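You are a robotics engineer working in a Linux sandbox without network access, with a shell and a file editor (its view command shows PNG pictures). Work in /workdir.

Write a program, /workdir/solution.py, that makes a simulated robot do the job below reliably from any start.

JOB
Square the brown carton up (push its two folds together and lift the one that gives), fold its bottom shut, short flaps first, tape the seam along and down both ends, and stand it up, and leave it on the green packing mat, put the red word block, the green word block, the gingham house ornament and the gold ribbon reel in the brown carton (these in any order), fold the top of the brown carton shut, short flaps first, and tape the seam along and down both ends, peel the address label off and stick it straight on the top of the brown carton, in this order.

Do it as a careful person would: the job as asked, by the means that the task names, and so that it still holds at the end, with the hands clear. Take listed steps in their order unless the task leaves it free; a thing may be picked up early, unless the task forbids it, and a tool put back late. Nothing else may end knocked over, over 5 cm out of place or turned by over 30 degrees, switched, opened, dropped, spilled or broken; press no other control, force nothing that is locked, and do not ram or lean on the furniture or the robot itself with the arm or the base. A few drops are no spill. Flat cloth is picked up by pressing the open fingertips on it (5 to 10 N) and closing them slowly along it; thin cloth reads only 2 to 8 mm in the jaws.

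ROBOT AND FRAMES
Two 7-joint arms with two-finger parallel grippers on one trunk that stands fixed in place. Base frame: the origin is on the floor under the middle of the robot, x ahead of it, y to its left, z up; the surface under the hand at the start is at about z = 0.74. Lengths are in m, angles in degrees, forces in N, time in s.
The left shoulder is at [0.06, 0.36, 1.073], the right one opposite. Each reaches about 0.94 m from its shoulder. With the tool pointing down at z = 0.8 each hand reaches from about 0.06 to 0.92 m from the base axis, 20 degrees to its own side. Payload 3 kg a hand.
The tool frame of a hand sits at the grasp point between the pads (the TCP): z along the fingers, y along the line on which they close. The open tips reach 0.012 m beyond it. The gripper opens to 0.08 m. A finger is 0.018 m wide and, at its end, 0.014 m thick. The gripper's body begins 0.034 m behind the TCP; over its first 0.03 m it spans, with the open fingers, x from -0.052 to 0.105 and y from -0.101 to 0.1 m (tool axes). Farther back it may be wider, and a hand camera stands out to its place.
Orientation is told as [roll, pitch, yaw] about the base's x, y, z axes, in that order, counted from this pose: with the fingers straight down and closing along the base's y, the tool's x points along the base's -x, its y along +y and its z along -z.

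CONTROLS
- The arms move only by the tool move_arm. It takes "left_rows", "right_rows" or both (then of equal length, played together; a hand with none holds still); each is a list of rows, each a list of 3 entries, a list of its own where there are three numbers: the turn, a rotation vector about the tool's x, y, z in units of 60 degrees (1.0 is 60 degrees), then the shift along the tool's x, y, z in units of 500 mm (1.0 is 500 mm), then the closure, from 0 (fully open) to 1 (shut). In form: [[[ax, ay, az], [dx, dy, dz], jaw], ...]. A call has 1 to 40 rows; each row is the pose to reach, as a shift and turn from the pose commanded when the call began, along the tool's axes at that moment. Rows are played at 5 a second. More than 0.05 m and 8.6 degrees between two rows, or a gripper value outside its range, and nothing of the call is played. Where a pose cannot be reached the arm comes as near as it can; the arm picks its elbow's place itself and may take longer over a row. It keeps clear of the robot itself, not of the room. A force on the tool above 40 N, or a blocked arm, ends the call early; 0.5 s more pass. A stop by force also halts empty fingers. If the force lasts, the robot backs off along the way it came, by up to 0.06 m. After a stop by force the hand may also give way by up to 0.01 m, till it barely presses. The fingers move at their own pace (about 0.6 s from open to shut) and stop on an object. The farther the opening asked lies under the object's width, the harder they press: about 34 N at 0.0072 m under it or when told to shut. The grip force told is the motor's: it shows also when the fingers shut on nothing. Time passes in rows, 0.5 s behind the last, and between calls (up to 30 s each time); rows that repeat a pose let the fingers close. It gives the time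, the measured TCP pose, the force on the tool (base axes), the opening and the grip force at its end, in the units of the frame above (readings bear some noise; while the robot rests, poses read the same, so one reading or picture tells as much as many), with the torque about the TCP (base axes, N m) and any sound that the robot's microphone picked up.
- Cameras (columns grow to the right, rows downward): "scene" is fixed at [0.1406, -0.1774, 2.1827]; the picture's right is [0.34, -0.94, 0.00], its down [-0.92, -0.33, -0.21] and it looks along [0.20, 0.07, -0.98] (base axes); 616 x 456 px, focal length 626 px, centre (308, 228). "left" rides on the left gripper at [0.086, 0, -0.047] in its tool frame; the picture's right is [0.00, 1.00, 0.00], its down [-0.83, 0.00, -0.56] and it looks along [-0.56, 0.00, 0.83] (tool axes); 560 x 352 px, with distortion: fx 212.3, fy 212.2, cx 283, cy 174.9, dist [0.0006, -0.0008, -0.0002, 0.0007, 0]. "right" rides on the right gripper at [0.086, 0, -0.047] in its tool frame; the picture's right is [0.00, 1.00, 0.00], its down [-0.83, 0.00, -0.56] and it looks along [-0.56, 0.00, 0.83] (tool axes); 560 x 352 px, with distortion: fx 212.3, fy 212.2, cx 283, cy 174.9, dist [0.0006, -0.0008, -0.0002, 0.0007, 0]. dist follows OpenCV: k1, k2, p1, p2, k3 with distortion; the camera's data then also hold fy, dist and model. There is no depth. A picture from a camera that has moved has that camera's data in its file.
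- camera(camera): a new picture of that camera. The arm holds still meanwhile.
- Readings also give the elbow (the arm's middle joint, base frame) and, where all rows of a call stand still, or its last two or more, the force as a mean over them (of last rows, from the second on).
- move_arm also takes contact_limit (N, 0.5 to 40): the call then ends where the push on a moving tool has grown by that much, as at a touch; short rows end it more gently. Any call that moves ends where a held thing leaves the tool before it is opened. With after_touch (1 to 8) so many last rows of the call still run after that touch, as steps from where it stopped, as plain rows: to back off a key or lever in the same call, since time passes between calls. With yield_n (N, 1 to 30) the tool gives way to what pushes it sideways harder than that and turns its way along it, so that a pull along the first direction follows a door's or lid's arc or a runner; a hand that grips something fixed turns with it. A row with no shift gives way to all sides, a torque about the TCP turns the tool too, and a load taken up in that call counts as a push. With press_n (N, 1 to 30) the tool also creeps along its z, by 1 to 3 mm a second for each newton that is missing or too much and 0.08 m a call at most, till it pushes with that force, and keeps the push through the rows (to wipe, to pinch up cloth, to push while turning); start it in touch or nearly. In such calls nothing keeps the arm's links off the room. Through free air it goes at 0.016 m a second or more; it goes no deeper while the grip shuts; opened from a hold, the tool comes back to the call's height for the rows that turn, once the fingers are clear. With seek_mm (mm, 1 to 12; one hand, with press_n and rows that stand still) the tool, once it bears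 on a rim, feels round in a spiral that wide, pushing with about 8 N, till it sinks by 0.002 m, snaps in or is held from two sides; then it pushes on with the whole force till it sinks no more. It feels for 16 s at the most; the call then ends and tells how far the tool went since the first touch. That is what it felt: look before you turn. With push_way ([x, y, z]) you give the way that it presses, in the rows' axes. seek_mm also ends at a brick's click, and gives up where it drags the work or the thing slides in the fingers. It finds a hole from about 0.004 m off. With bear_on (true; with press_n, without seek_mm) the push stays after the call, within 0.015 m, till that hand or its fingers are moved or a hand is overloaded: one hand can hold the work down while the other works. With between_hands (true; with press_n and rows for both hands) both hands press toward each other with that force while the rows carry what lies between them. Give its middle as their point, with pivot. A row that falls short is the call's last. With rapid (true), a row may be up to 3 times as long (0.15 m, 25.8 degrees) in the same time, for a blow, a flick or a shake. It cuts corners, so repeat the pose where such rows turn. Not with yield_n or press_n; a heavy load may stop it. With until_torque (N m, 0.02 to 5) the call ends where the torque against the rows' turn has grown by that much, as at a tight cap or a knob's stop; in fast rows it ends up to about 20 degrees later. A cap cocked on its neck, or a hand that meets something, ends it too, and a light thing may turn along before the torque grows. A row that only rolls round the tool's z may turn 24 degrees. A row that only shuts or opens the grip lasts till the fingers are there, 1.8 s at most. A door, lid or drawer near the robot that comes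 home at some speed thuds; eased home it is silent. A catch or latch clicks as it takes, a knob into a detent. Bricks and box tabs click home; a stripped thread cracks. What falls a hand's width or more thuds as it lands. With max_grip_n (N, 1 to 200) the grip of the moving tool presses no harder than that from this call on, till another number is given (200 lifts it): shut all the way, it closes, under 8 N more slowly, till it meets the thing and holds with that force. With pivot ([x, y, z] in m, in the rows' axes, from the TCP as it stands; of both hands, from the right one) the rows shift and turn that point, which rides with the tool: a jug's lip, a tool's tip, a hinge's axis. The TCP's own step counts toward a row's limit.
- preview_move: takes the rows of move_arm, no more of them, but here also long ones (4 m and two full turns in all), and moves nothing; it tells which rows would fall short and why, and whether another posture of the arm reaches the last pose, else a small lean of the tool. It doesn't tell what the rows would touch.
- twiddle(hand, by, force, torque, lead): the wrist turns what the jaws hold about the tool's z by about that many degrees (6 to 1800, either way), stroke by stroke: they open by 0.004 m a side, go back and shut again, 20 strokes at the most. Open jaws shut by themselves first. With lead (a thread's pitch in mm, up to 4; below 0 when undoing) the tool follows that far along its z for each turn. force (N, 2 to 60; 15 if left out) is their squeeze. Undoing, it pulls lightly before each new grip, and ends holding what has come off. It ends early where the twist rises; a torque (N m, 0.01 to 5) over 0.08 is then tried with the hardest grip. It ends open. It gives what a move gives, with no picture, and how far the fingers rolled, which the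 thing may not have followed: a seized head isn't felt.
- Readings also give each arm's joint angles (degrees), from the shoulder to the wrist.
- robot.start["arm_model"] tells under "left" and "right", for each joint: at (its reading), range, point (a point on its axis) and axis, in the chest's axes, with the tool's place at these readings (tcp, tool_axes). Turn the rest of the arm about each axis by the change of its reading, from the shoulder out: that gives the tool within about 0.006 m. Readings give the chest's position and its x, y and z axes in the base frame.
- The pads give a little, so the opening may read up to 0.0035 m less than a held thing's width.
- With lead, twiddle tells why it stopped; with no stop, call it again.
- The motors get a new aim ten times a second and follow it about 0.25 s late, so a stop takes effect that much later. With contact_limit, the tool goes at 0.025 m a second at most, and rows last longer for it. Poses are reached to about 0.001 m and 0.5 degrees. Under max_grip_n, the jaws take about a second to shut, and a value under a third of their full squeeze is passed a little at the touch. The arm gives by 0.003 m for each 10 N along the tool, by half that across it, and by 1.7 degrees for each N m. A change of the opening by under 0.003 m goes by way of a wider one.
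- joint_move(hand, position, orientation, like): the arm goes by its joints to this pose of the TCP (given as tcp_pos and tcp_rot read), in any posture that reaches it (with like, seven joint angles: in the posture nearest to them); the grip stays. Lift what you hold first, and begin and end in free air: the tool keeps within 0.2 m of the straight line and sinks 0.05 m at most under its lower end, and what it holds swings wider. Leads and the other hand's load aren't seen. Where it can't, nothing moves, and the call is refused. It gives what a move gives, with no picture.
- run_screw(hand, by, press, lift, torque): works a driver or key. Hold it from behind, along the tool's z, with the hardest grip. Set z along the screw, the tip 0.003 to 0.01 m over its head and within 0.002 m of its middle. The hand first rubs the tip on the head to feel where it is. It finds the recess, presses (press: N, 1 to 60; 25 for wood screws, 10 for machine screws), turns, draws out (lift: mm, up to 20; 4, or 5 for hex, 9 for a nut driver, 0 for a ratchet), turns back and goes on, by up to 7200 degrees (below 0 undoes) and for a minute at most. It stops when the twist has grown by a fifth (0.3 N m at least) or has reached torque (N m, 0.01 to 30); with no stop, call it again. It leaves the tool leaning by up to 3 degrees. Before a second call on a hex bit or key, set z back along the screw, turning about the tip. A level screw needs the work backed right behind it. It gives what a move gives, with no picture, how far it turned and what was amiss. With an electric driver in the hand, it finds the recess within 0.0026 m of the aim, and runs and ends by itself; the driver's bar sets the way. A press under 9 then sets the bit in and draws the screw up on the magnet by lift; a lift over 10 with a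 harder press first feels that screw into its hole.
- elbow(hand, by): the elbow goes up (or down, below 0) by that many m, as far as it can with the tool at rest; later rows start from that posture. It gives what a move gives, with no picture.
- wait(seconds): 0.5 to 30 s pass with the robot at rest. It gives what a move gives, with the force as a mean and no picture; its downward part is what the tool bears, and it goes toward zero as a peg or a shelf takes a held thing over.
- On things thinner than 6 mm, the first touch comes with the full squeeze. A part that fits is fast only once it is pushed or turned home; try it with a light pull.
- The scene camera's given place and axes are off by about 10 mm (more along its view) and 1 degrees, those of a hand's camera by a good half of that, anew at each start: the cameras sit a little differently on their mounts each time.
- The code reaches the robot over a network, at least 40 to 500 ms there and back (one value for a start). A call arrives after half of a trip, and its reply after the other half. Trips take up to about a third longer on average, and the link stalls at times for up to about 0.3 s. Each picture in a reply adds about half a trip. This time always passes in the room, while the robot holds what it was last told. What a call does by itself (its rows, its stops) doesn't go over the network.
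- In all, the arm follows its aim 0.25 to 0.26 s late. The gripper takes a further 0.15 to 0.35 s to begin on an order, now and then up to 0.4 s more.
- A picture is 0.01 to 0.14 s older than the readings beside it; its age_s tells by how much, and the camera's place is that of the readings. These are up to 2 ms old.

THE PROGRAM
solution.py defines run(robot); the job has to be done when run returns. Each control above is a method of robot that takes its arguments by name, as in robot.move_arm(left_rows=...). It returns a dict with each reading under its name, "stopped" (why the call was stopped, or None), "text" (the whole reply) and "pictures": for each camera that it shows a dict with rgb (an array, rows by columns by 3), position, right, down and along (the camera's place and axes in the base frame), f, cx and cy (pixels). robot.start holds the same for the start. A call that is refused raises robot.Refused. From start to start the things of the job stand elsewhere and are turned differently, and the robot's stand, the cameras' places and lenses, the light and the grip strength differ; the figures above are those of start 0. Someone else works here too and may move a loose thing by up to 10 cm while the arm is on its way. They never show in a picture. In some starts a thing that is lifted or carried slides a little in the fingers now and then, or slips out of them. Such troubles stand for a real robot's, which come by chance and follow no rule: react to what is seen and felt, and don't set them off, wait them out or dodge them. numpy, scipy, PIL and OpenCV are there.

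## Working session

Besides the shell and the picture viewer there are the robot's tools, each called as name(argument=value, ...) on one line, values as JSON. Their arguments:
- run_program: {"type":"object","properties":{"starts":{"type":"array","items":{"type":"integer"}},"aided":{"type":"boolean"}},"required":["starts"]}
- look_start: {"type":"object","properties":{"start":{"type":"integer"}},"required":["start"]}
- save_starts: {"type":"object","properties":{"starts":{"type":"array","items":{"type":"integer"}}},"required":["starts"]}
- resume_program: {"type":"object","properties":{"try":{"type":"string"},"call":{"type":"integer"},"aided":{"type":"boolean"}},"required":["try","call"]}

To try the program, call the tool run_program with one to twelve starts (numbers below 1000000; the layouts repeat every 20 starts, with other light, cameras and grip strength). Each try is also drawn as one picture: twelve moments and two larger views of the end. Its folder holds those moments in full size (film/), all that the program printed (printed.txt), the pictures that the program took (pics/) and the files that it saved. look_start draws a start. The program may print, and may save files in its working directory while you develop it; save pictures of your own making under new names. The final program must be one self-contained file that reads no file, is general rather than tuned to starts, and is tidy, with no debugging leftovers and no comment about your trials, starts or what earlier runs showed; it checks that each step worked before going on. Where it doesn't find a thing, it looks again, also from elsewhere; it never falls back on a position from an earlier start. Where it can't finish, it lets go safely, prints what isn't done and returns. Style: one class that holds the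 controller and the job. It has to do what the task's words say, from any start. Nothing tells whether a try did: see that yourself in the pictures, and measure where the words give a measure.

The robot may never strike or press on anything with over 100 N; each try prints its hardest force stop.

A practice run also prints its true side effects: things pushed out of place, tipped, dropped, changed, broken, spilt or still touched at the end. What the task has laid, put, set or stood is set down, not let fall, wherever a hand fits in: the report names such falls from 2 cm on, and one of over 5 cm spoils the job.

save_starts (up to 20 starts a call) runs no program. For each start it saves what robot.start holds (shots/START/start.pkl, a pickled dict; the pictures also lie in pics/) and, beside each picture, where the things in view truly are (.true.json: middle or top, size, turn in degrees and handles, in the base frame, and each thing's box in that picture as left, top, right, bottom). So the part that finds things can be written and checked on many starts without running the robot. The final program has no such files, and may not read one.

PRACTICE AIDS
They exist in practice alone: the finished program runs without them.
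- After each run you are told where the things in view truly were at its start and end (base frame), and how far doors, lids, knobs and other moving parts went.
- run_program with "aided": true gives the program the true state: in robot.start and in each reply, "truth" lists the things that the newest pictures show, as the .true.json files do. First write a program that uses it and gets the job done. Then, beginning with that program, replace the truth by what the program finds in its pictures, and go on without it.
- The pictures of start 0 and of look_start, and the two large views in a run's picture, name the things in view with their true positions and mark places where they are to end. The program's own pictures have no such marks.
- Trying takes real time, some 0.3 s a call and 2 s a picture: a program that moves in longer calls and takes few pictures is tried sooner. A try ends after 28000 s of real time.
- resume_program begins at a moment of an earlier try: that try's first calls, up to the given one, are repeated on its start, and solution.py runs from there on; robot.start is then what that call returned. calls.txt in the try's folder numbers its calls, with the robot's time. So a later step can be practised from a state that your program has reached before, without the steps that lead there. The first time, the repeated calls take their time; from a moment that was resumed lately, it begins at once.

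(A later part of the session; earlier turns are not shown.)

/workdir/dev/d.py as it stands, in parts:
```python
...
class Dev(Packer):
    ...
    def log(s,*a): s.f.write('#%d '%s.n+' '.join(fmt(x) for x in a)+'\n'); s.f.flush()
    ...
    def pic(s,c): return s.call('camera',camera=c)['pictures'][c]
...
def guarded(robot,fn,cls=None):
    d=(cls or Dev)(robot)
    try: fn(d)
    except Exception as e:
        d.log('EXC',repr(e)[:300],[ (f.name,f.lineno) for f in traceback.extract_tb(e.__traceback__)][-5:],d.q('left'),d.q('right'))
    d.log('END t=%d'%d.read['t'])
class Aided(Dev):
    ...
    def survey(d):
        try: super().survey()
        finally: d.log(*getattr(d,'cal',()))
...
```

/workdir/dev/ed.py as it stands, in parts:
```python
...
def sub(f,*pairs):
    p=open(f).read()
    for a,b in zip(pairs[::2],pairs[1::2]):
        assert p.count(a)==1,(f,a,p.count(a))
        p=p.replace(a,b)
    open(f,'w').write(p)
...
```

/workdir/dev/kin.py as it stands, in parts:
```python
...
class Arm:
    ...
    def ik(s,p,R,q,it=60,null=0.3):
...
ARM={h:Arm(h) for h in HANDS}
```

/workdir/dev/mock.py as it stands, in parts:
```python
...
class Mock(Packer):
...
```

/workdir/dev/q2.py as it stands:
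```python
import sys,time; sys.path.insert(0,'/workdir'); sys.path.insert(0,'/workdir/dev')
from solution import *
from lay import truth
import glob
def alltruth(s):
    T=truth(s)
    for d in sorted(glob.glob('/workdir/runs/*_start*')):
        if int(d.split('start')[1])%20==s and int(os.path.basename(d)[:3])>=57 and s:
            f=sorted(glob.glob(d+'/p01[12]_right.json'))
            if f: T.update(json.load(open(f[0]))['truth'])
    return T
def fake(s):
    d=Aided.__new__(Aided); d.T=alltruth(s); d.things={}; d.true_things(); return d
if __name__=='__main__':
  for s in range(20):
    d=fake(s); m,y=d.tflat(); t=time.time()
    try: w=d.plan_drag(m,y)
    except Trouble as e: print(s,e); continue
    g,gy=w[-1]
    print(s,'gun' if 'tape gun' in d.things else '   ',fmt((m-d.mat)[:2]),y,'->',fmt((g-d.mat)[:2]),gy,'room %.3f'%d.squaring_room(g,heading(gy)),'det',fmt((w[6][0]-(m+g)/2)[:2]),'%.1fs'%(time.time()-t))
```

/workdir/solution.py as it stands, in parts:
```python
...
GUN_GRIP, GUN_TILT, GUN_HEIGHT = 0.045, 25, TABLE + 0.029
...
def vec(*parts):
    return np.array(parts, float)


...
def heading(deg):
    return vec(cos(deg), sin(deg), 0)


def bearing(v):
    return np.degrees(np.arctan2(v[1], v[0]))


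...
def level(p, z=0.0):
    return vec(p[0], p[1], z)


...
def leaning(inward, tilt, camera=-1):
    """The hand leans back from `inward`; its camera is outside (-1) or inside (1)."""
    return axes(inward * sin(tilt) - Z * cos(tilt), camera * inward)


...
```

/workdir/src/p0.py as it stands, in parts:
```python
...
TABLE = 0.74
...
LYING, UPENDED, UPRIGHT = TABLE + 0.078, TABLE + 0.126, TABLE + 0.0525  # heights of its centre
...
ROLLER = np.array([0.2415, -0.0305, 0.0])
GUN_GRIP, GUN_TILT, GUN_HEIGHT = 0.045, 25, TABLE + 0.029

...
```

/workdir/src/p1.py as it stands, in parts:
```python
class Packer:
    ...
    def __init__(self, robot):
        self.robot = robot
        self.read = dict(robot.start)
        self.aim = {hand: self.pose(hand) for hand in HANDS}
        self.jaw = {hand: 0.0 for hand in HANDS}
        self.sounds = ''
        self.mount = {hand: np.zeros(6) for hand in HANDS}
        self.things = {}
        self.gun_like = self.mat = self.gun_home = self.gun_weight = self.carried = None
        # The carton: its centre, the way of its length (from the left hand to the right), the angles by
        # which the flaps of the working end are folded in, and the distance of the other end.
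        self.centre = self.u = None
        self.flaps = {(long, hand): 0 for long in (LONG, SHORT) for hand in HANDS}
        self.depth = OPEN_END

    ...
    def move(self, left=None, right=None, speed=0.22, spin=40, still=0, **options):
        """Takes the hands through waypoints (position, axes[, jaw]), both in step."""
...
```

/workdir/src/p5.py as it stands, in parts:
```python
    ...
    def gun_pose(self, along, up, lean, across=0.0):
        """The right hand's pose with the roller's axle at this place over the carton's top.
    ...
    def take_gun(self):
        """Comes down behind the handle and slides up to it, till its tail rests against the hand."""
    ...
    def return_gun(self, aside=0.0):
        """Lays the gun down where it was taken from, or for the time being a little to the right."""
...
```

```bash
cd /workdir; cat src/p5.py src/p6.py
```

```text
    # ---------------------------------------------------------------- taping

    @staticmethod
    def gun_grasp(place, yaw):
        """The right hand's pose on the handle of the gun as it lies."""
        return level(place + heading(yaw) * GUN_GRIP, GUN_HEIGHT), leaning(heading(yaw), GUN_TILT)

    def gun_pose(self, along, up, lean, across=0.0):
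        """The right hand's pose with the roller's axle at this place over the carton's top.

        The gun travels along u, handle first; `lean` is its slope from the upright.
        """
        nose, side = -Z * cos(lean) - self.u * sin(lean), np.cross(Z, self.u)
        gun = np.column_stack([nose, np.cross(side, nose), side])
        roller = self.centre + self.u * along + side * across + Z * (LONG_HINGE + BOARD / 2 + up)
        return roller - gun @ (ROLLER - X * GUN_GRIP), gun @ leaning(X, GUN_TILT)

    def holder_pose(self, along, angle=90, up=0.0):
        """The left hand's pose with a fingertip on each long flap, the flaps folded in by `angle`.

        The fingers stand aslant across the seam, so that the hand can lean away from the other arm.
        """
        w = np.cross(Z, self.u)
        finger = w * (HALF_W - BOARD / 2 - 0.058 * sin(angle)) + self.u * (0.02 if along > 0 else 0)
        R = leaning(unit(np.cross(Z, finger)) * np.sign(along), 30 if along > 0 else 20, -np.sign(along))
        tips = self.centre + self.u * along + Z * (LONG_HINGE + BOARD / 2 + 0.058 * cos(angle) + up)
        return tips - tip_edge(R, -Z), R, max(1 - np.linalg.norm(finger) / 0.04, 0)

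    def has_gun(self):
        return self.jaw['right'] == 1 and 0.012 < self.read['right_grip_width'] < 0.03

    def take_gun(self):
        """Comes down behind the handle and slides up to it, till its tail rests against the hand."""
        self.park('left')
        self.find('tape gun', self.things['tape gun'][0])
        p, R = self.gun_grasp(*self.things['tape gun'])
        self.swing('right', (p + 0.25 * Z, R), self.gun_like)
        self.move(right=(p + 0.13 * Z, R, 0.0))
        p, R = self.follow('tape gun', 'right', (p, R))
        ahead = heading(self.things['tape gun'][1])
        self.move(right=(p - 0.016 * ahead + 0.05 * Z, R, 0.3), speed=0.15)
        if self.move(right=(p - 0.016 * ahead, R), contact_limit=6)['stopped']:
            raise Trouble('something is in the way of the hand')
        self.move(right=(p + 0.002 * ahead, R), speed=0.02)
        self.grip('right', 1.0, max_grip_n=200)
        if not self.has_gun():
            raise Trouble('the tape gun is not in the hand')
        self.gun_home = self.gun_home or self.things['tape gun']
        self.move(right=(p + 0.02 * Z, R), speed=0.05)
        self.move(right=(p + 0.33 * Z, R), speed=0.15)

    def return_gun(self, aside=0.0):
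        """Lays the gun down where it was taken from, or for the time being a little to the right."""
        place, yaw = self.gun_home[0] - aside * Y, self.gun_home[1]
        p, R = self.gun_grasp(place, yaw)
        self.move(right=(p + 0.33 * Z, R))
        self.move(right=(p + 0.04 * Z, R), speed=0.15)
        if not self.has_gun():
            raise Trouble('the tape gun has slipped out of the hand')
        self.move(right=(p, R), speed=0.03)
        self.grip('right', 0.3)
        self.things['tape gun'], self.gun_home = (place, yaw), self.gun_home if aside else None
        self.move(right=(p + 0.07 * Z, R), speed=0.1)
        self.rise('right')

    def hold_down(self, along):
        self.move(left=self.holder_pose(along, 90, -0.001), speed=0.03)
        self.move(left=self.aim['left'], still=7, press_n=15, bear_on=True,
                  push_way=(self.aim['left'][1].T @ -Z).tolist())

    def run_roller(self, pose, normal, gain, offset, stations, push):
        """Presses the roller on a face and rolls it through the stations; returns the last offset.

        pose(station, offset) is the hand's pose, with the offset counted along the face's normal.
        """
        self.move(right=pose(stations[0], offset), speed=0.05, still=3)
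        first, self.sounds = offset, ''
        for station in stations:
            for _ in range(16):
                if not self.has_gun():
                    raise Trouble('the tape gun has slipped out of the hand')
                offset -= np.clip((push - (self.force('right') - self.gun_weight) @ normal) * gain, -0.002, 0.002)
                if abs(first - offset) > 0.03:
                    raise Trouble('the tape roller does not find the carton')
                self.move(right=pose(station, offset), speed=0.03, spin=15, still=4)
                if (self.force('right') - self.gun_weight) @ normal > push - 1:
                    break
        if 'rip' not in self.sounds:
            raise Trouble('the tape does not run')
        return offset

    def tape_seam(self):
        """Tapes up one end, along the seam and down the other, with the left hand holding the flaps."""
        u, w = self.u, np.cross(Z, self.u)
        p, R, jaw = self.holder_pose(0.072, 44, 0.045)
        self.swing('left', (p - 0.17 * w + 0.03 * Z, R))
        self.move(right=[self.gun_pose(0.1, 0.09, 35), self.gun_pose(-0.155, 0.085, 30),
                         self.gun_pose(-0.16, 0.02, 12), self.gun_pose(-0.15, -0.02, 3)], still=8)
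        self.gun_weight = self.force('right')

        self.move(left=[(p - 0.07 * w, R, jaw), (p, R), self.holder_pose(0.072, 44, 0.012)], speed=0.12)
        self.move(left=[self.holder_pose(0.072, angle) for angle in range(44, 90, 7)], speed=0.02)
        self.hold_down(0.072)

        self.move(right=self.gun_pose(-0.145, -0.047, 3), speed=0.1)
        out = self.run_roller(lambda up, out: self.gun_pose(-out, up, 3), -u, 0.001, 0.134,
                              np.linspace(-0.047, -0.008, 5), 5.5)
        self.move(right=[self.gun_pose(-out - 0.011, -0.008, 3), self.gun_pose(-out - 0.011, 0.02, 3),
                         self.gun_pose(-0.106, 0.022, 3)], speed=0.05)

        def on_top(along, up):
            return self.gun_pose(along, up, np.interp(along, [-0.106, -0.05, -0.01, 0.1], [3, -22, -22, 55]))
        up = self.run_roller(on_top, Z, 0.0003, 0.02, np.linspace(-0.106, -0.01, 9), 7)
        self.move(left=self.holder_pose(0.072, 90, 0.02), speed=0.04)
        p, R, _ = self.holder_pose(0.072, 90, 0.05)
        self.move(left=[(p, R), (p - 0.2 * w + 0.05 * Z, R)], speed=0.15)
        self.run_roller(on_top, Z, 0.0003, up, np.linspace(-0.01, 0.106, 13), 7)

        p, R, jaw = self.holder_pose(-0.05, 90, 0.06)
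        self.move(left=[(p - 0.15 * w + 0.05 * Z, R, jaw), (p, R), self.holder_pose(-0.05, 90, 0.012)], speed=0.15)
        self.hold_down(-0.05)
        self.move(right=[self.gun_pose(0.106, 0.022, 55), self.gun_pose(0.134, 0.02, 65),
                         self.gun_pose(0.134, -0.008, 68)], speed=0.05, spin=15)
        out = self.run_roller(lambda up, out: self.gun_pose(out, up, 68), u, 0.0004, 0.132,
                              np.linspace(-0.008, -0.047, 5), 6)
        self.move(right=self.gun_pose(out + 0.11, -0.04, 68), speed=0.05)
        self.move(right=self.gun_pose(out + 0.1, 0.1, 50, 0.05), speed=0.1)
        self.move(left=self.holder_pose(-0.05, 90, 0.03), speed=0.05)
        self.rise('left')

    def tape(self):
        self.take_gun()
        self.tape_seam()
        self.park('left')
        self.return_gun()
        if min(self.see_flaps(LONG, 88)) < 80:
            raise Trouble('the tape does not hold the flaps')

    # --------------------------------------------------------------- packing

    @staticmethod
    def item_pose(name, middle, T, gap, pitch=None):
        """The left hand's pose on a thing whose axes T run across it, along it and up."""
        length, width, height = ITEMS[name]
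        grasp = vec(0, 0.007 * (length > 0.08), height / 2 - 0.001)
        R = T @ leaning(Y, SLOTS[name][-1] if pitch is None else pitch, camera=1)
        return middle + T @ grasp, R, max(1 - (width + 2 * gap) / 0.08, 0)

    @staticmethod
    def strain(p, R):
        """What it costs the left arm to reach a pose near its limits, counted as lost room."""
        wrist = level(p - 0.21 * R[:, 2] - vec(0.06, 0.36, 0))
        twist = abs(wrap(bearing(R[:, 0]) - bearing(wrist) + 225))
        return 0.00002 * twist + 0.002 * max(twist - 150, 0) + 0.2 * max(0.3 - np.linalg.norm(wrist), 0)

    def item_grasp(self, name, things, loose=False):
        """The best pose for picking a thing up among the others, and the hand's room in it.

        A loose grasp may be askew, and serves only to move the thing to a better place.
        """
        place, yaw = things[name]
        middle = level(place, TABLE + ITEMS[name][2] / 2)
        skews = range(0, 180, 20) if 'reel' in name else [0, -30, 30] + [90] * ('house' in name) if loose else [0]
        ways = [(pitch, roll) for pitch in (0, 15, 30) for roll in (0, -8, 8)] if loose else [(None, 0)]
        options = []
        for skew, side, (pitch, roll) in itertools.product(skews, (-90, 90), ways):
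            pose = self.item_pose(name, middle, turn(Z, yaw + side + skew) @ turn(Y, roll), 0.01 + 0.01 * loose, pitch)
            room = clearance(hand_points(*pose), {other: things[other] for other in things if other != name})
            cost = self.strain(*pose[:2]) - min(room, 0.012) + loose * (0.003 * (skew != 0) + 0.0004 * abs(roll))
            options.append((cost, pose, room))
        return min(options, key=lambda option: option[0])[1:]

    def packing_spot(self):
        """The place on the mat where the open carton is least in the way of picking the things up."""
        def cost(centre):
            things = {**self.things, 'open carton': (level(centre), -90)}
            room = 0.0
            for name in SLOTS:
                room += min(self.item_grasp(name, things)[1], 0.015)
                del things[name]
            return 0.05 * np.linalg.norm(level(centre) - vec(0.52, -0.14, 0)) + max(-0.25 - centre[1], 0) - room

        return min((level(self.mat + vec(x, y, 0), UPRIGHT) for x in np.arange(-0.07, 0.071, 0.02)
                    for y in np.arange(-0.08, 0.081, 0.02) if 0.46 < self.mat[0] + x < 0.53), key=cost)

    def check_hold(self, name):
        if self.read['left_grip_width'] < min(ITEMS[name][1], 0.036) - 0.006:
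            self.carried = None
            raise Trouble('the %s is not in the hand' % name)

    def lift(self, name, pose):
        """Picks a thing up from the table with the left hand."""
        p, R, _ = pose
        self.swing('left', (level(p, self.free_height()), R))
        self.move(left=(p + 0.1 * Z, R, 0.0), speed=0.15)
        p, R, jaw = self.follow(name, 'left', pose)
        self.move(left=(p + 0.04 * Z, R, jaw), speed=0.1)
        if self.move(left=(p, R), contact_limit=5)['stopped']:
            raise Trouble('something is in the way of the hand')
        self.grip('left', 1.0, max_grip_n=200)
        self.carried = p, R, jaw
        self.check_hold(name)
        self.move(left=self.shifted('left', 0.015 * Z), speed=0.04)
        self.move(left=(level(p, self.free_height()), R), speed=0.12)
        self.check_hold(name)

    def set_down(self, pose, like=None):
        """Lowers what the left hand holds and lets it go."""
        p, R, jaw = pose
        self.swing('left', (level(p, self.free_height()), R), like)
        self.move(left=(p + 0.045 * Z, R), speed=0.1)
        self.move(left=(p, R), contact_limit=5)
        if self.pose('left')[0][2] > p[2] + 0.006:
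            raise Trouble('something is in the way of setting a thing down')
        width = self.read['left_grip_width']
        self.grip('left', jaw)
        self.carried = None
        self.move(left=self.shifted('left', 0.03 * Z), speed=0.04)
        self.rise('left')
        if width < 0.01:
            raise Trouble('a thing has slipped out of the hand')

    def make_room(self, name, things):
        """Moves a thing to a place where the hand can take it as the carton needs."""
        (p, R, jaw), _ = self.item_grasp(name, things, loose=True)
        place, yaw = things[name]
        others = {other: things[other] for other in things if other != name}
        options = []
        for x, y, angle in itertools.product(np.arange(-0.11, 0.1, 0.03), np.arange(0.22, 0.41, 0.03), range(-90, 91, 45)):
            goal, T = self.mat + vec(x, y, 0), turn(Z, angle)
            pose = goal + T @ (p - place) + 0.001 * Z, T @ R, jaw
            rooms = [clearance(hand_points(*pose), others), clearance(level(goal, TABLE)[None], others) - 0.05]
            regrasp, room = self.item_grasp(name, {**things, name: (goal, yaw + angle)})
            cost = self.strain(*pose[:2]) + self.strain(*regrasp[:2]) + 0.02 * np.linalg.norm(goal - place)
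            options.append((cost - 2 * min(*rooms, 0.015) - min(room, 0.03), pose, (goal, yaw + angle)))
        _, pose, thing = min(options, key=lambda option: option[0])
        self.lift(name, (p, R, jaw))
        self.set_down(pose)
        self.things[name] = thing

    def pack(self, name):
        """Takes a thing from the table and sets it down at its place in the carton."""
        self.park('right')
        for moves in range(3):
            self.find(name, self.things[name][0])
            things = {**self.things, 'open carton': (level(self.centre), bearing(self.u))}
            pose, room = self.item_grasp(name, things)
            if room > 0.006 or moves == 2:
                break
            self.make_room(name, things)
        self.lift(name, pose)
        facing, along, across, up, roll, yaw, _ = SLOTS[name]
        F = turn(Z, bearing(self.u) + facing)
        middle = level(self.centre, FLOOR) + F @ vec(along, across, up + ITEMS[name][2] / 2)
        self.set_down(self.item_pose(name, middle, F @ turn(Z, yaw) @ turn(Y, -roll), 0.007),
                      [45, 30, 15, 100, 0, 40, facing - 110])
        del self.things[name]
        self.find_carton()
```

```bash
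cd /workdir; cat src/p7.py src/p8.py src/p9.py dev/d.py dev/y1.py dev/y2.py dev/b.sh dev/logs.sh
```

```text
    # ------------------------------------------------------------- labelling

    @staticmethod
    def pinch(ahead):
        """The left hand's axes for holding the label, with its far end lying `ahead`."""
        return axes(ahead * cos(55) - Z * sin(55), np.cross(ahead, Z))

    def peel_label(self):
        """Pinches the label's free end, one finger under it, and draws it off the feeder."""
        self.park('right')
        self.find('label feeder', self.things['label feeder'][0])
        place, yaw = self.things['label feeder']
        ahead = heading(yaw)
        R = self.pinch(ahead)
        p = level(place - 0.027 * ahead, LABEL_HEIGHT + 0.003) - 0.012 * R[:, 2]
        self.swing('left', (p - 0.05 * ahead + 0.14 * Z, R),
                   [60, 38, -30, 120, 120, 16, -10] if yaw < -10 else [40, 35, -15, 110, -70, 28, -155])
        p, R = self.follow('label feeder', 'left', (p, R))
        self.move(left=(p - 0.05 * ahead, R, 0.6), speed=0.1)
        if self.move(left=(p, R), contact_limit=6)['stopped']:
            raise Trouble('something is in the way of the hand')
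        self.move(left=(p + 0.002 * Z, R, 0.85), still=3)
        self.move(left=(p + 0.004 * Z, R, 1.0), still=4, max_grip_n=200)
        self.move(left=self.shifted('left', -0.1 * R[:, 2]), speed=0.025)
        self.move(left=self.shifted('left', 0.1 * Z))

    def label_offset(self):
        """How the hand must shift and turn, in its own axes, to make up for how the label sits in it."""
        p, R = self.aim['left']
        middle = p + 0.043 * R[:, 2]
        flat = vec(-0.043, 0, LABEL_HEIGHT), axes(X, -Y)
        for eye in (0.16 * self.u + 0.14 * Z, 0.13 * self.u + 0.17 * Z - 0.05 * X):
            view = reframed(self.look('right', middle + eye, middle), (p, R), flat)
            place, yaw, score = self.fit([view], self.label_model, np.zeros(3), 0, 0.02, 25, 0.05, 0.004)
            if score > 0.55:
                T = turn(Z, -yaw)
                return flat[1].T @ (T @ (flat[0] - place) - flat[0]), flat[1].T @ T @ flat[1]
        raise Trouble('the label is not in the hand')

    def lay_label(self):
        """Sets the label's far end on the top beside the seam, lays it down backward and lets go."""
        def place(angle, up=0.0):
            reach = np.interp(angle, [12, 55], [0.071, 0.076])
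            tip = middle + 0.048 * self.u + reach * (Z * sin(angle) - self.u * cos(angle))
            return tip - 0.012 * R[:, 2] + R @ shift + Z * up, R @ twist

        middle = self.centre - 0.034 * np.cross(Z, self.u) + SHUT_END * Z
        R, shift, twist = self.pinch(self.u), np.zeros(3), np.eye(3)
        self.swing('left', place(55, 0.1), [53, 35, -12, 105, 86, 37, -27])
        self.move(left=place(55, 0.03), speed=0.1)
        shift, twist = self.label_offset()
        self.park('right')
        self.move(left=[place(55, 0.015), place(55)], speed=0.03, still=2)
        self.move(left=[place(angle) for angle in np.linspace(55, 12, 7)], speed=0.02, still=2)
        self.grip('left', 0.8)
        self.move(left=self.shifted('left', -0.045 * self.u), speed=0.01)
        self.rise('left')

    def label_on_top(self):
        """The label's middle and yaw on the carton's top, or None."""
        top = self.centre + SHUT_END * Z
        for attempt in range(2):
            views = [reframed(view, (top, DOWN), (level(top, LABEL_HEIGHT), DOWN))
                     for view in self.look_at(top, attempt)]
            place, yaw, score = self.fit(views, self.label_model, level(top), bearing(self.u), 0.09, 45, 0.05)
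            if score > 0.7:
                return level(place, top[2]), yaw
        return None

    def press_label(self):
        found = self.label_on_top()
        if not found:
            raise Trouble('the label is not on the carton')
        middle, yaw = found
        R = leaning(heading(yaw), 8)
        self.park('right')
        spots = [middle + heading(yaw) * along - tip_edge(R, -Z) for along in np.linspace(0.036, -0.036, 6)]
        self.swing('left', (spots[0] + 0.1 * Z, R))
        for p in spots:
            self.move(left=(p + 0.01 * Z, R, 0.72), speed=0.1)
            self.move(left=(p - 0.008 * Z, R), contact_limit=6)
            self.move(left=(p + 0.01 * Z, R), speed=0.05)
        self.rise('left')
        if abs(wrap(yaw - bearing(self.u))) > 6:
            raise Trouble('the label is askew')

    def label(self):
        self.peel_label()
        self.lay_label()

    # --------------------------------------------------------------- the job

    def turn_bottom_up(self):
        if self.centre[2] == LYING:
            self.roll_over(ROLL_HOLDS[0], 90, vec(0.49, -0.14, UPENDED))

    def stand_up(self):
        if self.centre[2] == UPENDED:
            self.roll_over(ROLL_HOLDS[1], -90, vec(0.49, -0.14, LYING))
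        if self.centre[2] == LYING:
            self.roll_over(ROLL_HOLDS[2], -90, self.packing_spot())

    def open_top(self):
        self.spread(LONG)
        self.spread(SHORT)

    def put_on_mat(self):
        wish = vec(np.clip(self.mat[0], 0.5, 0.53), np.clip(-0.16, *(self.mat[1] + (-0.04, 0.04))), UPRIGHT)
        self.carry(self.spot(wish, -90, [(UPRIGHT, PLAIN_HOLD, 0)], (0.02, 0.02)), -90)
        if (abs(self.centre - self.mat)[:2] + (HALF_W, HALF_L) > MAT[2]).any():
            raise Trouble('the carton is not on the mat')

    def retreat(self):
        """Takes the hands clear, and sets down what they hold."""
        for hand in HANDS:
            holding = self.has_gun() if hand == 'right' else self.carried
            if self.jaw[hand] == 1 and not holding:
                self.grip(hand, 0.4)
            self.move_one(hand, self.shifted(hand, 0.02 * Z - 0.01 * self.aim[hand][1][:, 2]), speed=0.04)
        self.rise(*HANDS)
        if self.has_gun():
            self.move(right=self.shifted('right', 0.1 * Z))
            self.park('left')
            self.return_gun()
        if self.carried:
            self.set_down(self.carried)

    def persist(self, step, *args):
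        """Does a step; where it goes wrong, clears the hands, looks afresh and tries again."""
        for tries_left in range(3, -1, -1):
            try:
                return step(*args)
            except Trouble as trouble:
                if not tries_left:
                    raise
                print('Trying again, because %s.' % trouble)
            self.retreat()
            if self.centre is not None and step != self.square_up:
                self.find_carton(90, 90)

    def steps(self):
        return [('find the things', self.survey),
                ('square the carton up', self.square_up),
                ('turn it bottom up', self.turn_bottom_up),
                ('fold its bottom shut', self.fold_shut),
                ('tape its bottom', self.tape),
                ('stand it up', self.stand_up),
                ('open its top', self.open_top),
                *(('put the %s in' % name, self.pack, name) for name in SLOTS),
                ('fold its top shut', self.fold_shut),
                ('tape its top', self.tape),
                ('leave it on the mat', self.put_on_mat),
                ('stick the label on', self.label),
                ('press the label down', self.press_label)]

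    def work(self):
        steps = self.steps()
        try:
            while steps:
                self.persist(*steps[0][1:])
                steps.pop(0)
            for hand in HANDS:
                self.park(hand)
            print('The job is done.')
        except (Trouble, self.robot.Refused) as trouble:
            print('Stopped, because %s. Not done: %s.' % (trouble, ', '.join(step[0] for step in steps)))
            try:
                self.retreat()
            except (Trouble, self.robot.Refused) as trouble:
                print('The hands are not clear, because %s.' % trouble)


def run(robot):
    Packer(robot).work()


import json, os, sys, traceback, pickle
def fmt(x):
    if isinstance(x,np.ndarray): return np.array2string(x,precision=3,suppress_small=True,separator=',').replace(' ','')
    return '%.3f'%x if isinstance(x,float) else str(x)
class Dev(Packer):
    def __init__(s,robot):
        s.f=open('log.txt','a'); s.n=0; s.T={}; s.now={}; s.tf=open('truth.jsonl','a'); s.npic=0; s.quiet=None
        s.note(robot.start)
        if 'left_tcp_pos' not in robot.start:
            r=robot.wait(seconds=0.5); s.n+=1; s.note(r); robot.start=r
        super().__init__(robot)
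        r=s.read
        s.jaw={h:(0.0 if r[h+'_grip_width']>0.078 else 1.0 if r[h+'_grip_force']>1 else float(np.clip(1-r[h+'_grip_width']/0.08,0,1))) for h in HANDS}
    def log(s,*a): s.f.write('#%d '%s.n+' '.join(fmt(x) for x in a)+'\n'); s.f.flush()
    def note(s,r):
        tr=r.get('truth')
        if tr is not None:
            if isinstance(tr,dict): tr=tr.get('things',tr)
            s.now={t['name']:t for t in tr}; s.T.update(s.now)
            s.tf.write(json.dumps({'n':s.n,'t':r.get('t'),'truth':tr})+'\n'); s.tf.flush()
    def call(s,control,**a):
        s.n+=1
        r=super().call(control,**a); s.note(r)
        keys=('t:','left_','right_','chest','left joints','right joints','stops so far')
        ex=[l for l in r['text'].split('\n') if l and not l.startswith(keys)] if control!='camera' else []
        if s.quiet is not None and control=='move_arm':
            s.quiet.append('%d'%round(np.linalg.norm(s.force('right')-s.gun_weight))+'r'*('rip' in r['text'])+'S'*('snap' in r['text'])); ex=[l for l in ex if 'heard' not in l]
        if ex and not (r['stopped'] and 'contact_limit' in a and 'heard' not in r['text']): s.log(' !','|'.join(ex)[:200])
        if control=='camera':
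            for c,P in r['pictures'].items():
                if c==a['camera']:
                    name='p%03d_%s'%(s.n,c); cv2.imwrite(name+'.png',P['rgb'][:,:,::-1])
                    d={k:(v.tolist() if isinstance(v,np.ndarray) else v) for k,v in P.items() if k!='rgb'}
                    if c!='scene': p,R=s.pose(c); d.update(jaw=s.jaw[c],tcp=p.tolist(),R=R.tolist(),mount=s.mount[c].tolist(),width=s.read[c+'_grip_width'])
                    d['truth']=s.T; json.dump(d,open(name+'.json','w'))
        return r
    def q(s,h): return np.round(s.read[h+'_joint angles']).astype(int)
    def hinges(s): return ' '.join('%s=%d'%(''.join(w[0] for w in k.split()[2:]),t['now']) for k,t in sorted(s.now.items()) if 'now' in t and (t['now'] or 'wall' in k))
    def st(s,tag=''):
        s.call('wait',seconds=0.5); s.log(tag,'t=%d'%s.read['t'],'L',s.force('left').round(1),'R',s.force('right').round(1),s.hinges())
    def pic(s,c): return s.call('camera',camera=c)['pictures'][c]
    def dump(s,key='carton'):
        for k,t in sorted(s.now.items()):
            if key in k and 'leaflet' not in k: s.log('  ',k.replace('brown carton ',''),*[vec(*t[q]) if isinstance(t[q],list) else t[q] for q in ('centre','pivot','top','now','yaw','tilt') if q in t])
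    def true_things(s):
        T=s.T
        for k in ITEMS:
            if k in T: s.things[k]=(level(T[k]['centre']),T[k]['yaw']+90*('house' in k))
        if 'address label' in T and (T['address label']['tilt']<9 and T['address label']['centre'][2]<0.82): s.things['label feeder']=(level(T['address label']['centre']),T['address label']['yaw']+90)
        for k in T:
            if k.endswith('tape gun'): s.things['tape gun']=(level(T[k]['handles'][0]),T[k]['yaw'])
        if 'green packing mat' in T: s.mat=level(T['green packing mat']['top'])
def guarded(robot,fn,cls=None):
    d=(cls or Dev)(robot)
    try: fn(d)
    except Exception as e:
        d.log('EXC',repr(e)[:300],[ (f.name,f.lineno) for f in traceback.extract_tb(e.__traceback__)][-5:],d.q('left'),d.q('right'))
    d.log('END t=%d'%d.read['t'])
class Aided(Dev):
    """vision in control; errors against the truth are logged; assist replaces bad results"""
    assist=False
    def tflat(d):
        t=d.T['brown carton inside']; u=heading(t['yaw']); v=np.cross(Z,u)
        return level(t['top'])+0.044*v+u*(FLAT_L/2-0.11),t['yaw']
    def tthing(d,k):
        old,m=d.things,d.mat; d.things={}; d.true_things(); r=d.things.get(k); d.things,d.mat=old,m; return r
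    def tcarton(d):
        N={k.replace('brown carton ',''):t for k,t in d.now.items() if k.startswith('brown carton ') and 'flap' in k}
        yaw=bearing(d.u); z=d.centre[2]
        ax=[vec(*t['axis']) for k,t in N.items() if k.split()[0] in('front','back')]
        if not ax: return None
        u=unit(level(sum(a*np.sign(a@heading(yaw)) for a in ax))); w=np.cross(Z,u); cs=[]
        for k,t in N.items():
            p=level(t['pivot']); s=k.split()[0]
            if s in('left','right'): c=p+u*0.1115*(1 if s=='left' else -1)
            elif z==LYING: c=p
            else: c=p-w*0.0765*(1 if (s=='back')==(z==UPENDED) else -1)
            if z==LYING: c=c+w*(0.051 if s in('front','back') else 0.047)*(1 if 'bottom' in k else -1)
            cs.append(c)
        end='bottom' if z==UPENDED else 'top'; f={}
        for key,s in zip(d.flaps,(('front','back') if z==UPENDED else ('back','front'))+('left','right')):
            t=d.T.get('brown carton %s %s flap'%(s,end)); f[key]=t['now'] if t else d.flaps[key]
        return level(np.mean(cs,0),z),u,f
    def persist(d,step,*a):
        d.log('==',step.__name__,*a,'t=%d'%d.read['t']); 
        def wrapped(*a):
            try: return step(*a)
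            except Trouble as e:
                d.log('TROUBLE',str(e)[:150],[(f.name,f.lineno) for f in traceback.extract_tb(e.__traceback__)][1:-1][-3:],d.q('left'),d.q('right'),d.hinges()); raise
        class W:
            def __call__(s,*a): return wrapped(*a)
            def __eq__(s,o): return step==o
            def __ne__(s,o): return step!=o
        super().persist(W(),*a); d.save(step.__name__)
    def save(d,tag):
        pickle.dump({k:getattr(d,k) for k in STATE},open('state_%03d_%s.pkl'%(d.n,tag),'wb'))
    def fit(d,*a,**k):
        d.last=super().fit(*a,**k); return d.last
    def calibrate(d,*a):
        r=super().calibrate(*a); t=d.T.get('green packing mat'); d.cal=('cal %.2f'%(r*1000),t and ((d.mat-level(t['top']))*1000)[:2].round(1),d.mat); return r
    def survey(d):
        try: super().survey()
        finally: d.log(*getattr(d,'cal',()))
    def match(d,name,views,near,reach):
        ok=super().match(name,views,near,reach); p,y,s=d.last; t=d.tthing(name)
        e=t and vec(*((p-t[0])*1000)[:2],0 if 'reel' in name else wrap(y-t[1],180))
        if not ok or not t or len(views)==1 or abs(e).max()>5: d.log(' ',name.split()[-1 if 'word' not in name else 0],ok,'%.2f'%s,p[:2],'%d'%y,'err',e.round(0) if t else None)
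        return ok
    def find_flat(d):
        m,y=super().find_flat(); t=d.tflat() if d.T else (m,y); d.log('  flat %.2f'%d.last[2],m[:2],'%d'%y,'err',((m-t[0])*1000)[:2].round(1),'%.1f'%wrap(y-t[1])); return m,y
    def fit_carton(d,*a):
        r=super().fit_carton(*a); d.sc.append('%.2f'%r[0]); return r
    def find_carton(d,*a):
        d.sc=[]; c0,u0,f0=d.centre,d.u,dict(d.flaps); n0=d.n; err=None
        try: super().find_carton(*a)
        except Trouble as e: err=e
        t=d.tcarton() if d.now else None
        pickle.dump(dict(centre=c0,u=u0,flaps=f0,depth=d.depth,spans=a,true=t,n=(n0,d.n),jaw=dict(d.jaw)),open('look_%03d.pkl'%n0,'wb'))
        o=['  carton',*d.sc,d.centre[:2],'%d'%bearing(d.u),'moved',((d.centre-c0)*1000)[:2].round(0),[int(v) for v in d.flaps.values()]]
        if t:
            e=(d.centre-t[0])*1000; o+=['err',e[:2].round(1),'%.1f'%wrap(bearing(d.u)-bearing(t[1])),[int(v) for v in t[2].values()],'w%d'%d.T.get('brown carton back wall',{'now':0})['now']]
            if d.assist: d.centre,d.u,d.flaps=t; err=None
        d.log(*o)
        if err: raise err
    def run_roller(d,pose,normal,*a):
        n=d.n; d.quiet=[]
        try: o=super().run_roller(pose,normal,*a)
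        finally: q=d.quiet; d.quiet=None; d.log('  roller',n,' '.join(q),d.read['right_grip_width'],d.rel('red tape gun','right'))
        return o
    def rel(d,name,hand):
        t=d.now.get(name)
        if not t: return None
        p,R=d.pose(hand); return (R.T@(vec(*t['centre'])-p)*1000).round(0),t.get('tilt')
    def check_hold(d,name):
        d.log('  hold',d.read['left_grip_width'],*(d.rel(name,'left') or ())); d.held=name; super().check_hold(name)
    def set_down(d,*a):
        try: super().set_down(*a)
        finally:
            t=d.T.get(d.held)
            if t: c=vec(*t['centre'])-level(d.centre,FLOOR); d.log('  set',(vec(c@d.u,c@np.cross(Z,d.u),c[2])*1000).round(0),t['yaw'],t['tilt'])
    def label_offset(d):
        try: r=super().label_offset(); d.log('  offset',(r[0]*1000).round(1),Rotation.from_matrix(r[1]).as_rotvec(degrees=True).round(1)); return r
        finally: d.log('  in hand %.2f'%d.last[2],d.rel('address label','left'))
    def label_on_top(d):
        r=super().label_on_top(); t=d.T.get('address label'); d.log('  label %.2f'%d.last[2],r and (r[0]-d.centre,'%.1f'%wrap(r[1]-bearing(d.u))),t and (vec(*t['centre'])-d.centre,t['yaw'],t['tilt'],t['foot_top_z'])); return r
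STATE=('mount','things','mat','centre','u','flaps','depth','gun_home')
def resume(d,state,first):
    for k,v in state.items(): setattr(d,k,v)
    steps=d.steps(); k=[i for i,s in enumerate(steps) if first in s[0]][0]; d.steps=lambda: steps[k:]
def job(d):
    d.assist=True; d.work()
def run(robot): guarded(robot,job,Aided)
def job(d):
    d.move(*(view_pose(vec(0.42,y,1.2),vec(0.53,y,TABLE),Y) for y in (0.09,-0.45))); d.pic('right'); d.true_things(); d.mat=d.mat if d.mat is not None else vec(.5,-.14,0)
    d.park('left'); d.u=heading(-145); d.centre=vec(.54,-.13,UPRIGHT)
    p,R=d.gun_grasp(*d.things['tape gun']); a=heading(d.things['tape gun'][1]); d.log(p,a)
    for like,z in (([50,37,-52,147,130,27,-110],0.1),([-106,58,61,149,-129,36,72],0.1),([-115,60,105,155,-79,55,45],0.25)):
        try:
            d.park('right'); d.swing('right',(p+z*Z,R),like); d.log('pre',d.q('right'),d.read['right_elbow'])
            for pose in ((p-0.016*a+0.05*Z,R,0.3),(p-0.016*a,R),(p,R),(p+0.15*Z,R),(p+0.33*Z,R),d.gun_pose(0.1,0.09,35),d.gun_pose(-0.155,0.085,30),d.gun_pose(-0.15,-0.02,3),d.gun_pose(0,0.02,-10),d.gun_pose(0.134,0,68),d.gun_pose(0.22,0.1,50,0.05),(p+0.33*Z,R),(p+0.15*Z,R),(p+0.05*Z,R)):
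                t=d.read['t']; d.move(right=pose); d.log(d.q('right'),'%.1f'%(d.read['t']-t))
        except Trouble as e: d.log(e,d.q('right')); d.move(right=d.shifted('right',0.1*Z))
def run(robot): guarded(robot,job,Aided)
#!/bin/bash
# b.sh exp.py : src + dev/d.py + exp -> solution.py
cd /workdir; cat src/p[0-8]*.py dev/d.py "$@" > solution.py; python3 -m py_compile solution.py
#!/bin/bash
# logs.sh [pattern] : logs of the last batch
n=$(ls /workdir/runs | sort | tail -1 | cut -c1-3)
for d in /workdir/runs/${n}_*; do echo "### $(basename $d)"; egrep "${1:-.}" $d/log.txt | cut -c1-${2:-200}; done
```

```bash
cd /workdir; cat dev/mock.py dev/m4.py dev/kin.py; cat dev/ed.py
```

```text
import sys; sys.path.insert(0,'/workdir'); sys.path.insert(0,'/workdir/dev')
import kin
from solution import *
from q2 import alltruth
K=np.linspace(0,1,8)[:,None]
def links(h,q):
    t,R,P,A=kin.ARM[h].fk(q); e=P[1]+A[2]*np.sign(A[2]@(P[3]-P[1]))*0.316; f=P[4]-A[4]*np.sign(A[4]@(P[4]-P[3]))*0.3
    segs=[(P[1],P[1]+(e-P[1])*0.8),(P[3]-0.05*A[3],P[3]+0.05*A[3]),(f,P[4]),(P[4]-0.04*A[5],P[4]+0.04*A[5]),(t-R[:,2]*0.12,t-R[:,2]*0.25)]
    return np.vstack([a+K*(b-a) for a,b in segs])
BOX=np.array([(x,y,z) for x in(-.025,.025) for y in np.linspace(-.102,.102,9) for z in(-.037,-.1)])
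class Mock(Packer):
    def __init__(s,lay):
        s.T=alltruth(lay); s.things={}; Dev.true_things(s); s.sounds=''; s.centre=None
        if 'tape gun' not in s.things: s.things['tape gun']=(s.mat+vec(-0.04,-0.32,0),5)
        s.qs={h:kin.ARM[h].q0.copy() for h in HANDS}; s.aim={h:s.rest_pose(h) for h in HANDS}; s.jaw={h:0. for h in HANDS}; s.read={}
        s.rep={}; s.stage('init'); s.skip=()
        for h in HANDS: s.swing(h,s.aim[h])
    def stage(s,n): 
        s.cur=s.rep.setdefault(n,dict(m=99,c=1,a=1,hh=1))
        if n!='init' and n[0]!='+': s.park('left'); s.park('right')
    def pose(s,h): return s.aim[h]
    def force(s,h): return s.u*SIDE[h]*5
    def check(s,hs):
        c=s.cur
        for h in hs:
            q,err,m,P=kin.ARM[h].ik(*s.aim[h],s.qs[h],it=10,null=0.1)
            if err>0.002: q,err,m,P=kin.ARM[h].ik(*s.aim[h],q,it=40,null=0.1)
            s.qs[h]=q; m=m if err<0.002 else -err*1000
            if m<c['m']: c['m']=m; c['q']=h[0]+str(np.round(q).astype(int).tolist())+fmt(s.aim[h][0])+str([(f.name,f.lineno) for f in traceback.extract_stack() if 'solution' in f.filename and f.name not in('move','swing','move_one','move_both','work','look','hover')][-2:])
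            pts=hand_points(*s.aim[h],s.jaw[h])
            for k,v in s.things.items():
                if k in s.skip: continue
                d=clearance(pts,{k:v})
                if d<c['c']: c['c']=d; c['w']=h[0]+':'+k.split()[-1]
            d=pts[:len(HAND_HULL),2].min()-TABLE
            if d<c['c']: c['c']=d; c['w']=h[0]+':table'
        c['a']=min(c['a'],np.linalg.norm(links('left',s.qs['left'])[:,None]-links('right',s.qs['right'])[None],axis=-1).min())
        a,b=[np.vstack([hand_points(*s.aim[h],s.jaw[h]),s.aim[h][0]+BOX@s.aim[h][1].T]) for h in HANDS]
        c['hh']=min(c['hh'],np.linalg.norm(a[:,None]-b[None],axis=-1).min())
    def play(s,rows,opt):
        n=len(next(iter(rows.values())))
        for i in sorted(set(range(2,n,3))|{n-1}):
            for h in rows: s.aim[h],s.jaw[h]=rows[h][i][:2],rows[h][i][2]
            s.check(rows)
        return {'stopped':'x' if 'contact_limit' in opt else None}
    class robot:
        class Refused(Exception): pass
    def call(s,control,**a):
        if control=='joint_move':
            h=a['hand']; R=Rotation.from_euler('xyz',a['orientation'],degrees=True).as_matrix()@DOWN
            A=kin.ARM[h]; q,err=A.ik(vec(*a['position']),R,np.clip(a['like'],A.lo,A.hi),null=0.02)[:2]
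            if err>0.002: q=min([o[0] for o in A.sols(vec(*a['position']),R)]+[q+1000],key=lambda q:np.linalg.norm(q-a['like']))
            s.qs[h]=q; s.aim[h]=(vec(*a['position']),R); s.check([h])
        return {'stopped':None}
def report(fn,lays=range(20)):
    import multiprocessing as mp
    global FN; FN=fn
    with mp.Pool(2) as p: R=p.map(one,list(lays))
    for l,r in zip(lays,R):
        if len(r)<10: print('SHORT',l)
    for st in max(R,key=len):
        if st=='init': continue
        rs=[(l,r[st]) for l,r in zip(lays,R) if st in r]
        f=lambda k,n,g:' '.join(g(l,r) for l,r in sorted(rs,key=lambda x:x[1][k])[:n])
        w=min(rs,key=lambda x:x[1]['m'])[1]
        print('%-8s'%st,'joint',f('m',3,lambda l,r:'%d:%.0f'%(l,r['m'])),w.get('q'),'| clr',f('c',3,lambda l,r:'%d:%.0f%s'%(l,r['c']*1000,r.get('w'))),'| arm',f('a',1,lambda l,r:'%d:%.0f'%(l,r['a']*1000)),'| hand',f('hh',1,lambda l,r:'%d:%.0f'%(l,r['hh']*1000)))
def one(l):
    m=Mock(l); FN(m); return m.rep
from mock import *
import mock
class M(Mock):
    def __init__(s,l):
        s.flaps={(a,h):0 for a in (LONG,SHORT) for h in HANDS}; s.depth=OPEN_END; s.gun_home=s.carried=None
        super().__init__(l); s.read={'left_grip_width':0.04,'right_grip_width':0.022}; s.flat=Aided.tflat(s)
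    def stage(s,n): s.cur=s.rep.setdefault(n,dict(m=99,c=1,a=1,hh=1))
    def picture(s,h): return {'eye':Z,'axes':np.eye(3)}
    def match(s,*a): return True
    def find_flat(s): s.look_at(level(s.mat,TABLE+0.08)); return s.flat
    def drag_flat(s,way): s.touch=True; super().drag_flat(way); s.touch=False; s.flat=way[-1]
    touch=False
    def play(s,rows,opt): super().play(rows,opt); return {'stopped':'x' if s.touch and 'contact_limit' in opt else None}
    def force(s,h): return (s.u if s.centre is not None else heading(s.flat[1]))*SIDE[h]*14
    def raise_walls(s,m,u):
        s.hover(lambda h,a:(lambda p,R,j:(m+p,R,j))(*s.fold_pose(h,u,a)),(2,)); s.u=u; s.centre=level(m+u*(0.09-FLAT_L/2+HALF_L),LYING); s.rise(*HANDS)
    def find_carton(s,*a):
        c=s.cur; s.stage('look'); s.look_at(s.centre+0.05*Z); s.cur=c
    def fit(s,*a): return np.zeros(3),0,1
    def label_on_top(s): s.look_at(s.centre+0.05*Z); return s.centre+SHUT_END*Z-0.034*X,-90
    def run_roller(s,pose,normal,gain,offset,stations,push):
        s.move(right=[pose(x,offset-0.008) for x in stations]); return offset-0.008
    def persist(s,step,*a):
        if step==s.survey: return
        s.skip=a or {'tape':('tape gun',),'label':('label feeder',)}.get(step.__name__,())
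        s.stage(step.__name__[:7]+(a[0][:3] if a else str(int(s.depth==SHUT_END)))); step(*a)
def one(l):
    m=M(l); m.work(); return m.rep
mock.one=one
report(None,[int(a) for a in sys.argv[1:]] or range(20))
import numpy as np, pickle, sys
sys.path.insert(0,'/workdir/dev')
from core import *
AM=pickle.load(open('/workdir/shots/0/start.pkl','rb'))['arm_model']
CH=V(0,0,1.0729)
def rod(a,t):
    K=np.array([[0,-a[2],a[1]],[a[2],0,-a[0]],[-a[1],a[0],0]]); return np.eye(3)+np.sin(t)*K+(1-np.cos(t))*K@K
class Arm:
    def __init__(s,h):
        m=AM[h]; s.q0=np.array(m['at']); s.lo,s.hi=np.array(m['range']).T
        s.P=np.array(m['point'])+CH; s.A=np.array([unit(a) for a in m['axis']]); s.t=np.array(m['tcp'])+CH; s.R=Rot.from_matrix(np.array(m['tool_axes']).T).as_matrix()
    def fk(s,q):
        R=np.eye(3); t=np.zeros(3); P=[];A=[]
        for i in range(7):
            P.append(R@s.P[i]+t); A.append(R@s.A[i])
            Ri=rod(s.A[i],np.radians(q[i]-s.q0[i])); t=t+R@(s.P[i]-Ri@s.P[i]); R=R@Ri
        return R@s.t+t,R@s.R,np.array(P),np.array(A)
    def ik(s,p,R,q,it=60,null=0.3):
        q=np.array(q,float); mid=(s.lo+s.hi)/2; half=(s.hi-s.lo)/2
        for k in range(it):
            t,Rr,P,A=s.fk(q)
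            e=np.r_[p-t,0.3*Rot.from_matrix(R@Rr.T).as_rotvec()]
            J=np.vstack([np.cross(A,t-P).T,0.3*A.T])
            Ji=J.T@np.linalg.inv(J@J.T+1e-4*np.eye(6))
            g=-((q-mid)/half)**5*(null if k<it-8 else 0)
            dq=Ji@e+(np.eye(7)-Ji@J)@g
            dq*=min(1,0.3/(np.abs(dq).max()+1e-9))
            q=np.clip(q+np.degrees(dq),s.lo,s.hi)
        t,Rr,P,A=s.fk(q)
        err=np.linalg.norm(p-t)+0.3*np.linalg.norm(Rot.from_matrix(R@Rr.T).as_rotvec())
        return q,err,np.minimum(q-s.lo,s.hi-q).min(),P
    def sols(s,p,R,n=12,seed=0):
        rng=np.random.default_rng(seed); out=[]
        for k in range(n):
            q=s.q0+(rng.normal(size=7)*V(50,30,50,20,70,40,80) if k else 0)
            q,err,m,P=s.ik(p,R,np.clip(q,s.lo,s.hi))
            if err<0.002 and P[3][2]>0.95 and all(np.abs(q-o[0]).max()>40 for o in out): out.append((q,m,P))
        return sorted(out,key=lambda o:-o[1])
    def path(s,poses,q):
        ms=[];qs=[]
        for p,R in poses:
            q,err,m,P=s.ik(p,R,q,it=25)
            ms.append(m if err<0.002 else -err*1000); qs.append(q)
        return np.array(ms),np.array(qs)
ARM={h:Arm(h) for h in HANDS}
import os; os.chdir('/workdir')
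def sub(f,*pairs):
    p=open(f).read()
    for a,b in zip(pairs[::2],pairs[1::2]):
        assert p.count(a)==1,(f,a,p.count(a))
        p=p.replace(a,b)
    open(f,'w').write(p)
def between(f,a,b,new):
    p=open(f).read(); i=p.index(a); j=p.index(b,i) if b else len(p); open(f,'w').write(p[:i]+new+p[j:])
```

```bash
cd /workdir; cp -r src src_bak6; dev/b.sh dev/y1.py; cd dev; cat > m6.py <<'E'
from mock import *
import solution
def go(l):
    T=alltruth(l); m=Mock(l); pl,yaw=m.things['tape gun']; o=[]
    for tilt,grip in((25,.045),(20,.05),(17,.0525),(15,.054)):
        a=heading(yaw); p=level(pl+a*(grip-0.016),GUN_HEIGHT); R=leaning(a,tilt)
        az=bearing(p-vec(.06,-.36,0)); A=kin.ARM['right']; lo=A.lo.copy(); A.lo=A.lo-vec(0,0,0,0,0,30,0)
        q,err,mm,P=A.ik(p,R,[az,25,0,140,0,0,az-yaw],null=0.0); A.lo=lo; o.append('%d'%q[5])
    print(l,pl[:2].round(3),int(yaw),o)
for l in range(20): go(l)
E
OMP_NUM_THREADS=1 python3 m6.py
```

```text
0 [ 0.413 -0.573] 24 ['-9', '-6', '-4', '-2']
1 [ 0.398 -0.479] -8 ['-36', '-26', '-21', '-17']
2 [ 0.504 -0.465] -3 ['-23', '-15', '-9', '-6']
3 [ 0.511 -0.616] 16 ['-3', '1', '4', '6']
4 [ 0.526 -0.505] 5 ['-17', '-9', '-4', '-1']
5 [ 0.411 -0.52 ] 20 ['-18', '-13', '-10', '-8']
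6 [ 0.417 -0.482] -10 ['-34', '-24', '-19', '-15']
7 [ 0.426 -0.405] 5 ['-34', '-25', '-19', '-16']
8 [ 0.524 -0.436] 21 ['-16', '-9', '-5', '-2']
9 [ 0.428 -0.347] 3 ['-36', '-26', '-20', '-16']
10 [ 0.501 -0.572] 17 ['-8', '-3', '0', '2']
11 [ 0.494 -0.515] 6 ['-18', '-11', '-7', '-4']
12 [ 0.499 -0.395] -20 ['-24', '-16', '-11', '-7']
13 [ 0.426 -0.505] 5 ['-26', '-19', '-14', '-11']
14 [ 0.426 -0.455] 5 ['-31', '-22', '-17', '-14']
15 [ 0.426 -0.455] 5 ['-31', '-22', '-17', '-14']
16 [ 0.465 -0.556] -5 ['-21', '-14', '-9', '-6']
17 [ 0.431 -0.46 ] -11 ['-33', '-24', '-18', '-14']
18 [ 0.431 -0.505] -10 ['-30', '-21', '-16', '-12']
19 [ 0.526 -0.505] 5 ['-17', '-9', '-4', '-1']
```

```bash
cd /workdir; PYTHONPATH=dev python3 - <<'E'
from ed import *
sub('src/p0.py','0.045, 25, TABLE + 0.029','0.0525, 17, TABLE + 0.029')
sub('src/p1.py','self.gun_like = self.mat','self.mat')
sub('src/p5.py',', self.gun_like)',')')
E
dev/b.sh dev/y1.py; (cd dev; OMP_NUM_THREADS=1 timeout 500 python3 m4.py 0 1 3 9 | egrep 'tape')
cat > dev/y2.py <<'E'
def job(d):
    d.survey(); d.u=heading(-145); d.centre=vec(.54,-.13,UPRIGHT)
    def rel(tag):
        d.pic('scene'); t=[v for k,v in d.T.items() if k.endswith('tape gun')][0]; p,R=d.pose('right'); h=vec(*t['handles'][0])
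        d.log(tag,d.q('right'),'handle in tool',(R.T@(h-p)*1000).round(1),'centre',(R.T@(vec(*t['centre'])-p)*1000).round(1),t['yaw'],t['tilt'],h,d.read['right_grip_width'])
    rel('before'); d.take_gun(); rel('lifted')
    for pose in (d.gun_pose(0.1,0.09,35),d.gun_pose(-0.155,0.085,30),d.gun_pose(-0.15,-0.02,3),d.gun_pose(0,0.02,-22),d.gun_pose(0.134,0,68),d.gun_pose(0.22,0.1,50,0.05)):
        d.move(right=pose); rel('pose')
    d.return_gun(); rel('back')
def run(robot): guarded(robot,job,Aided)
E
dev/b.sh dev/y2.py
```

```text
tape0    joint 1:8 9:11 3:11 r[-56, 31, 43, 158, 43, -25, -55][0.434,-0.484,0.769][('tape', 1106), ('take_gun', 1016)] | clr 0:32r:table 1:32r:table 3:32r:table | arm 3:106 | hand 0:88
tape1    joint 1:8 9:11 0:13 r[-56, 31, 43, 158, 43, -25, -55][0.434,-0.484,0.769][('tape', 1106), ('take_gun', 1016)] | clr 0:32r:table 1:32r:table 3:32r:table | arm 9:96 | hand 0:88
```

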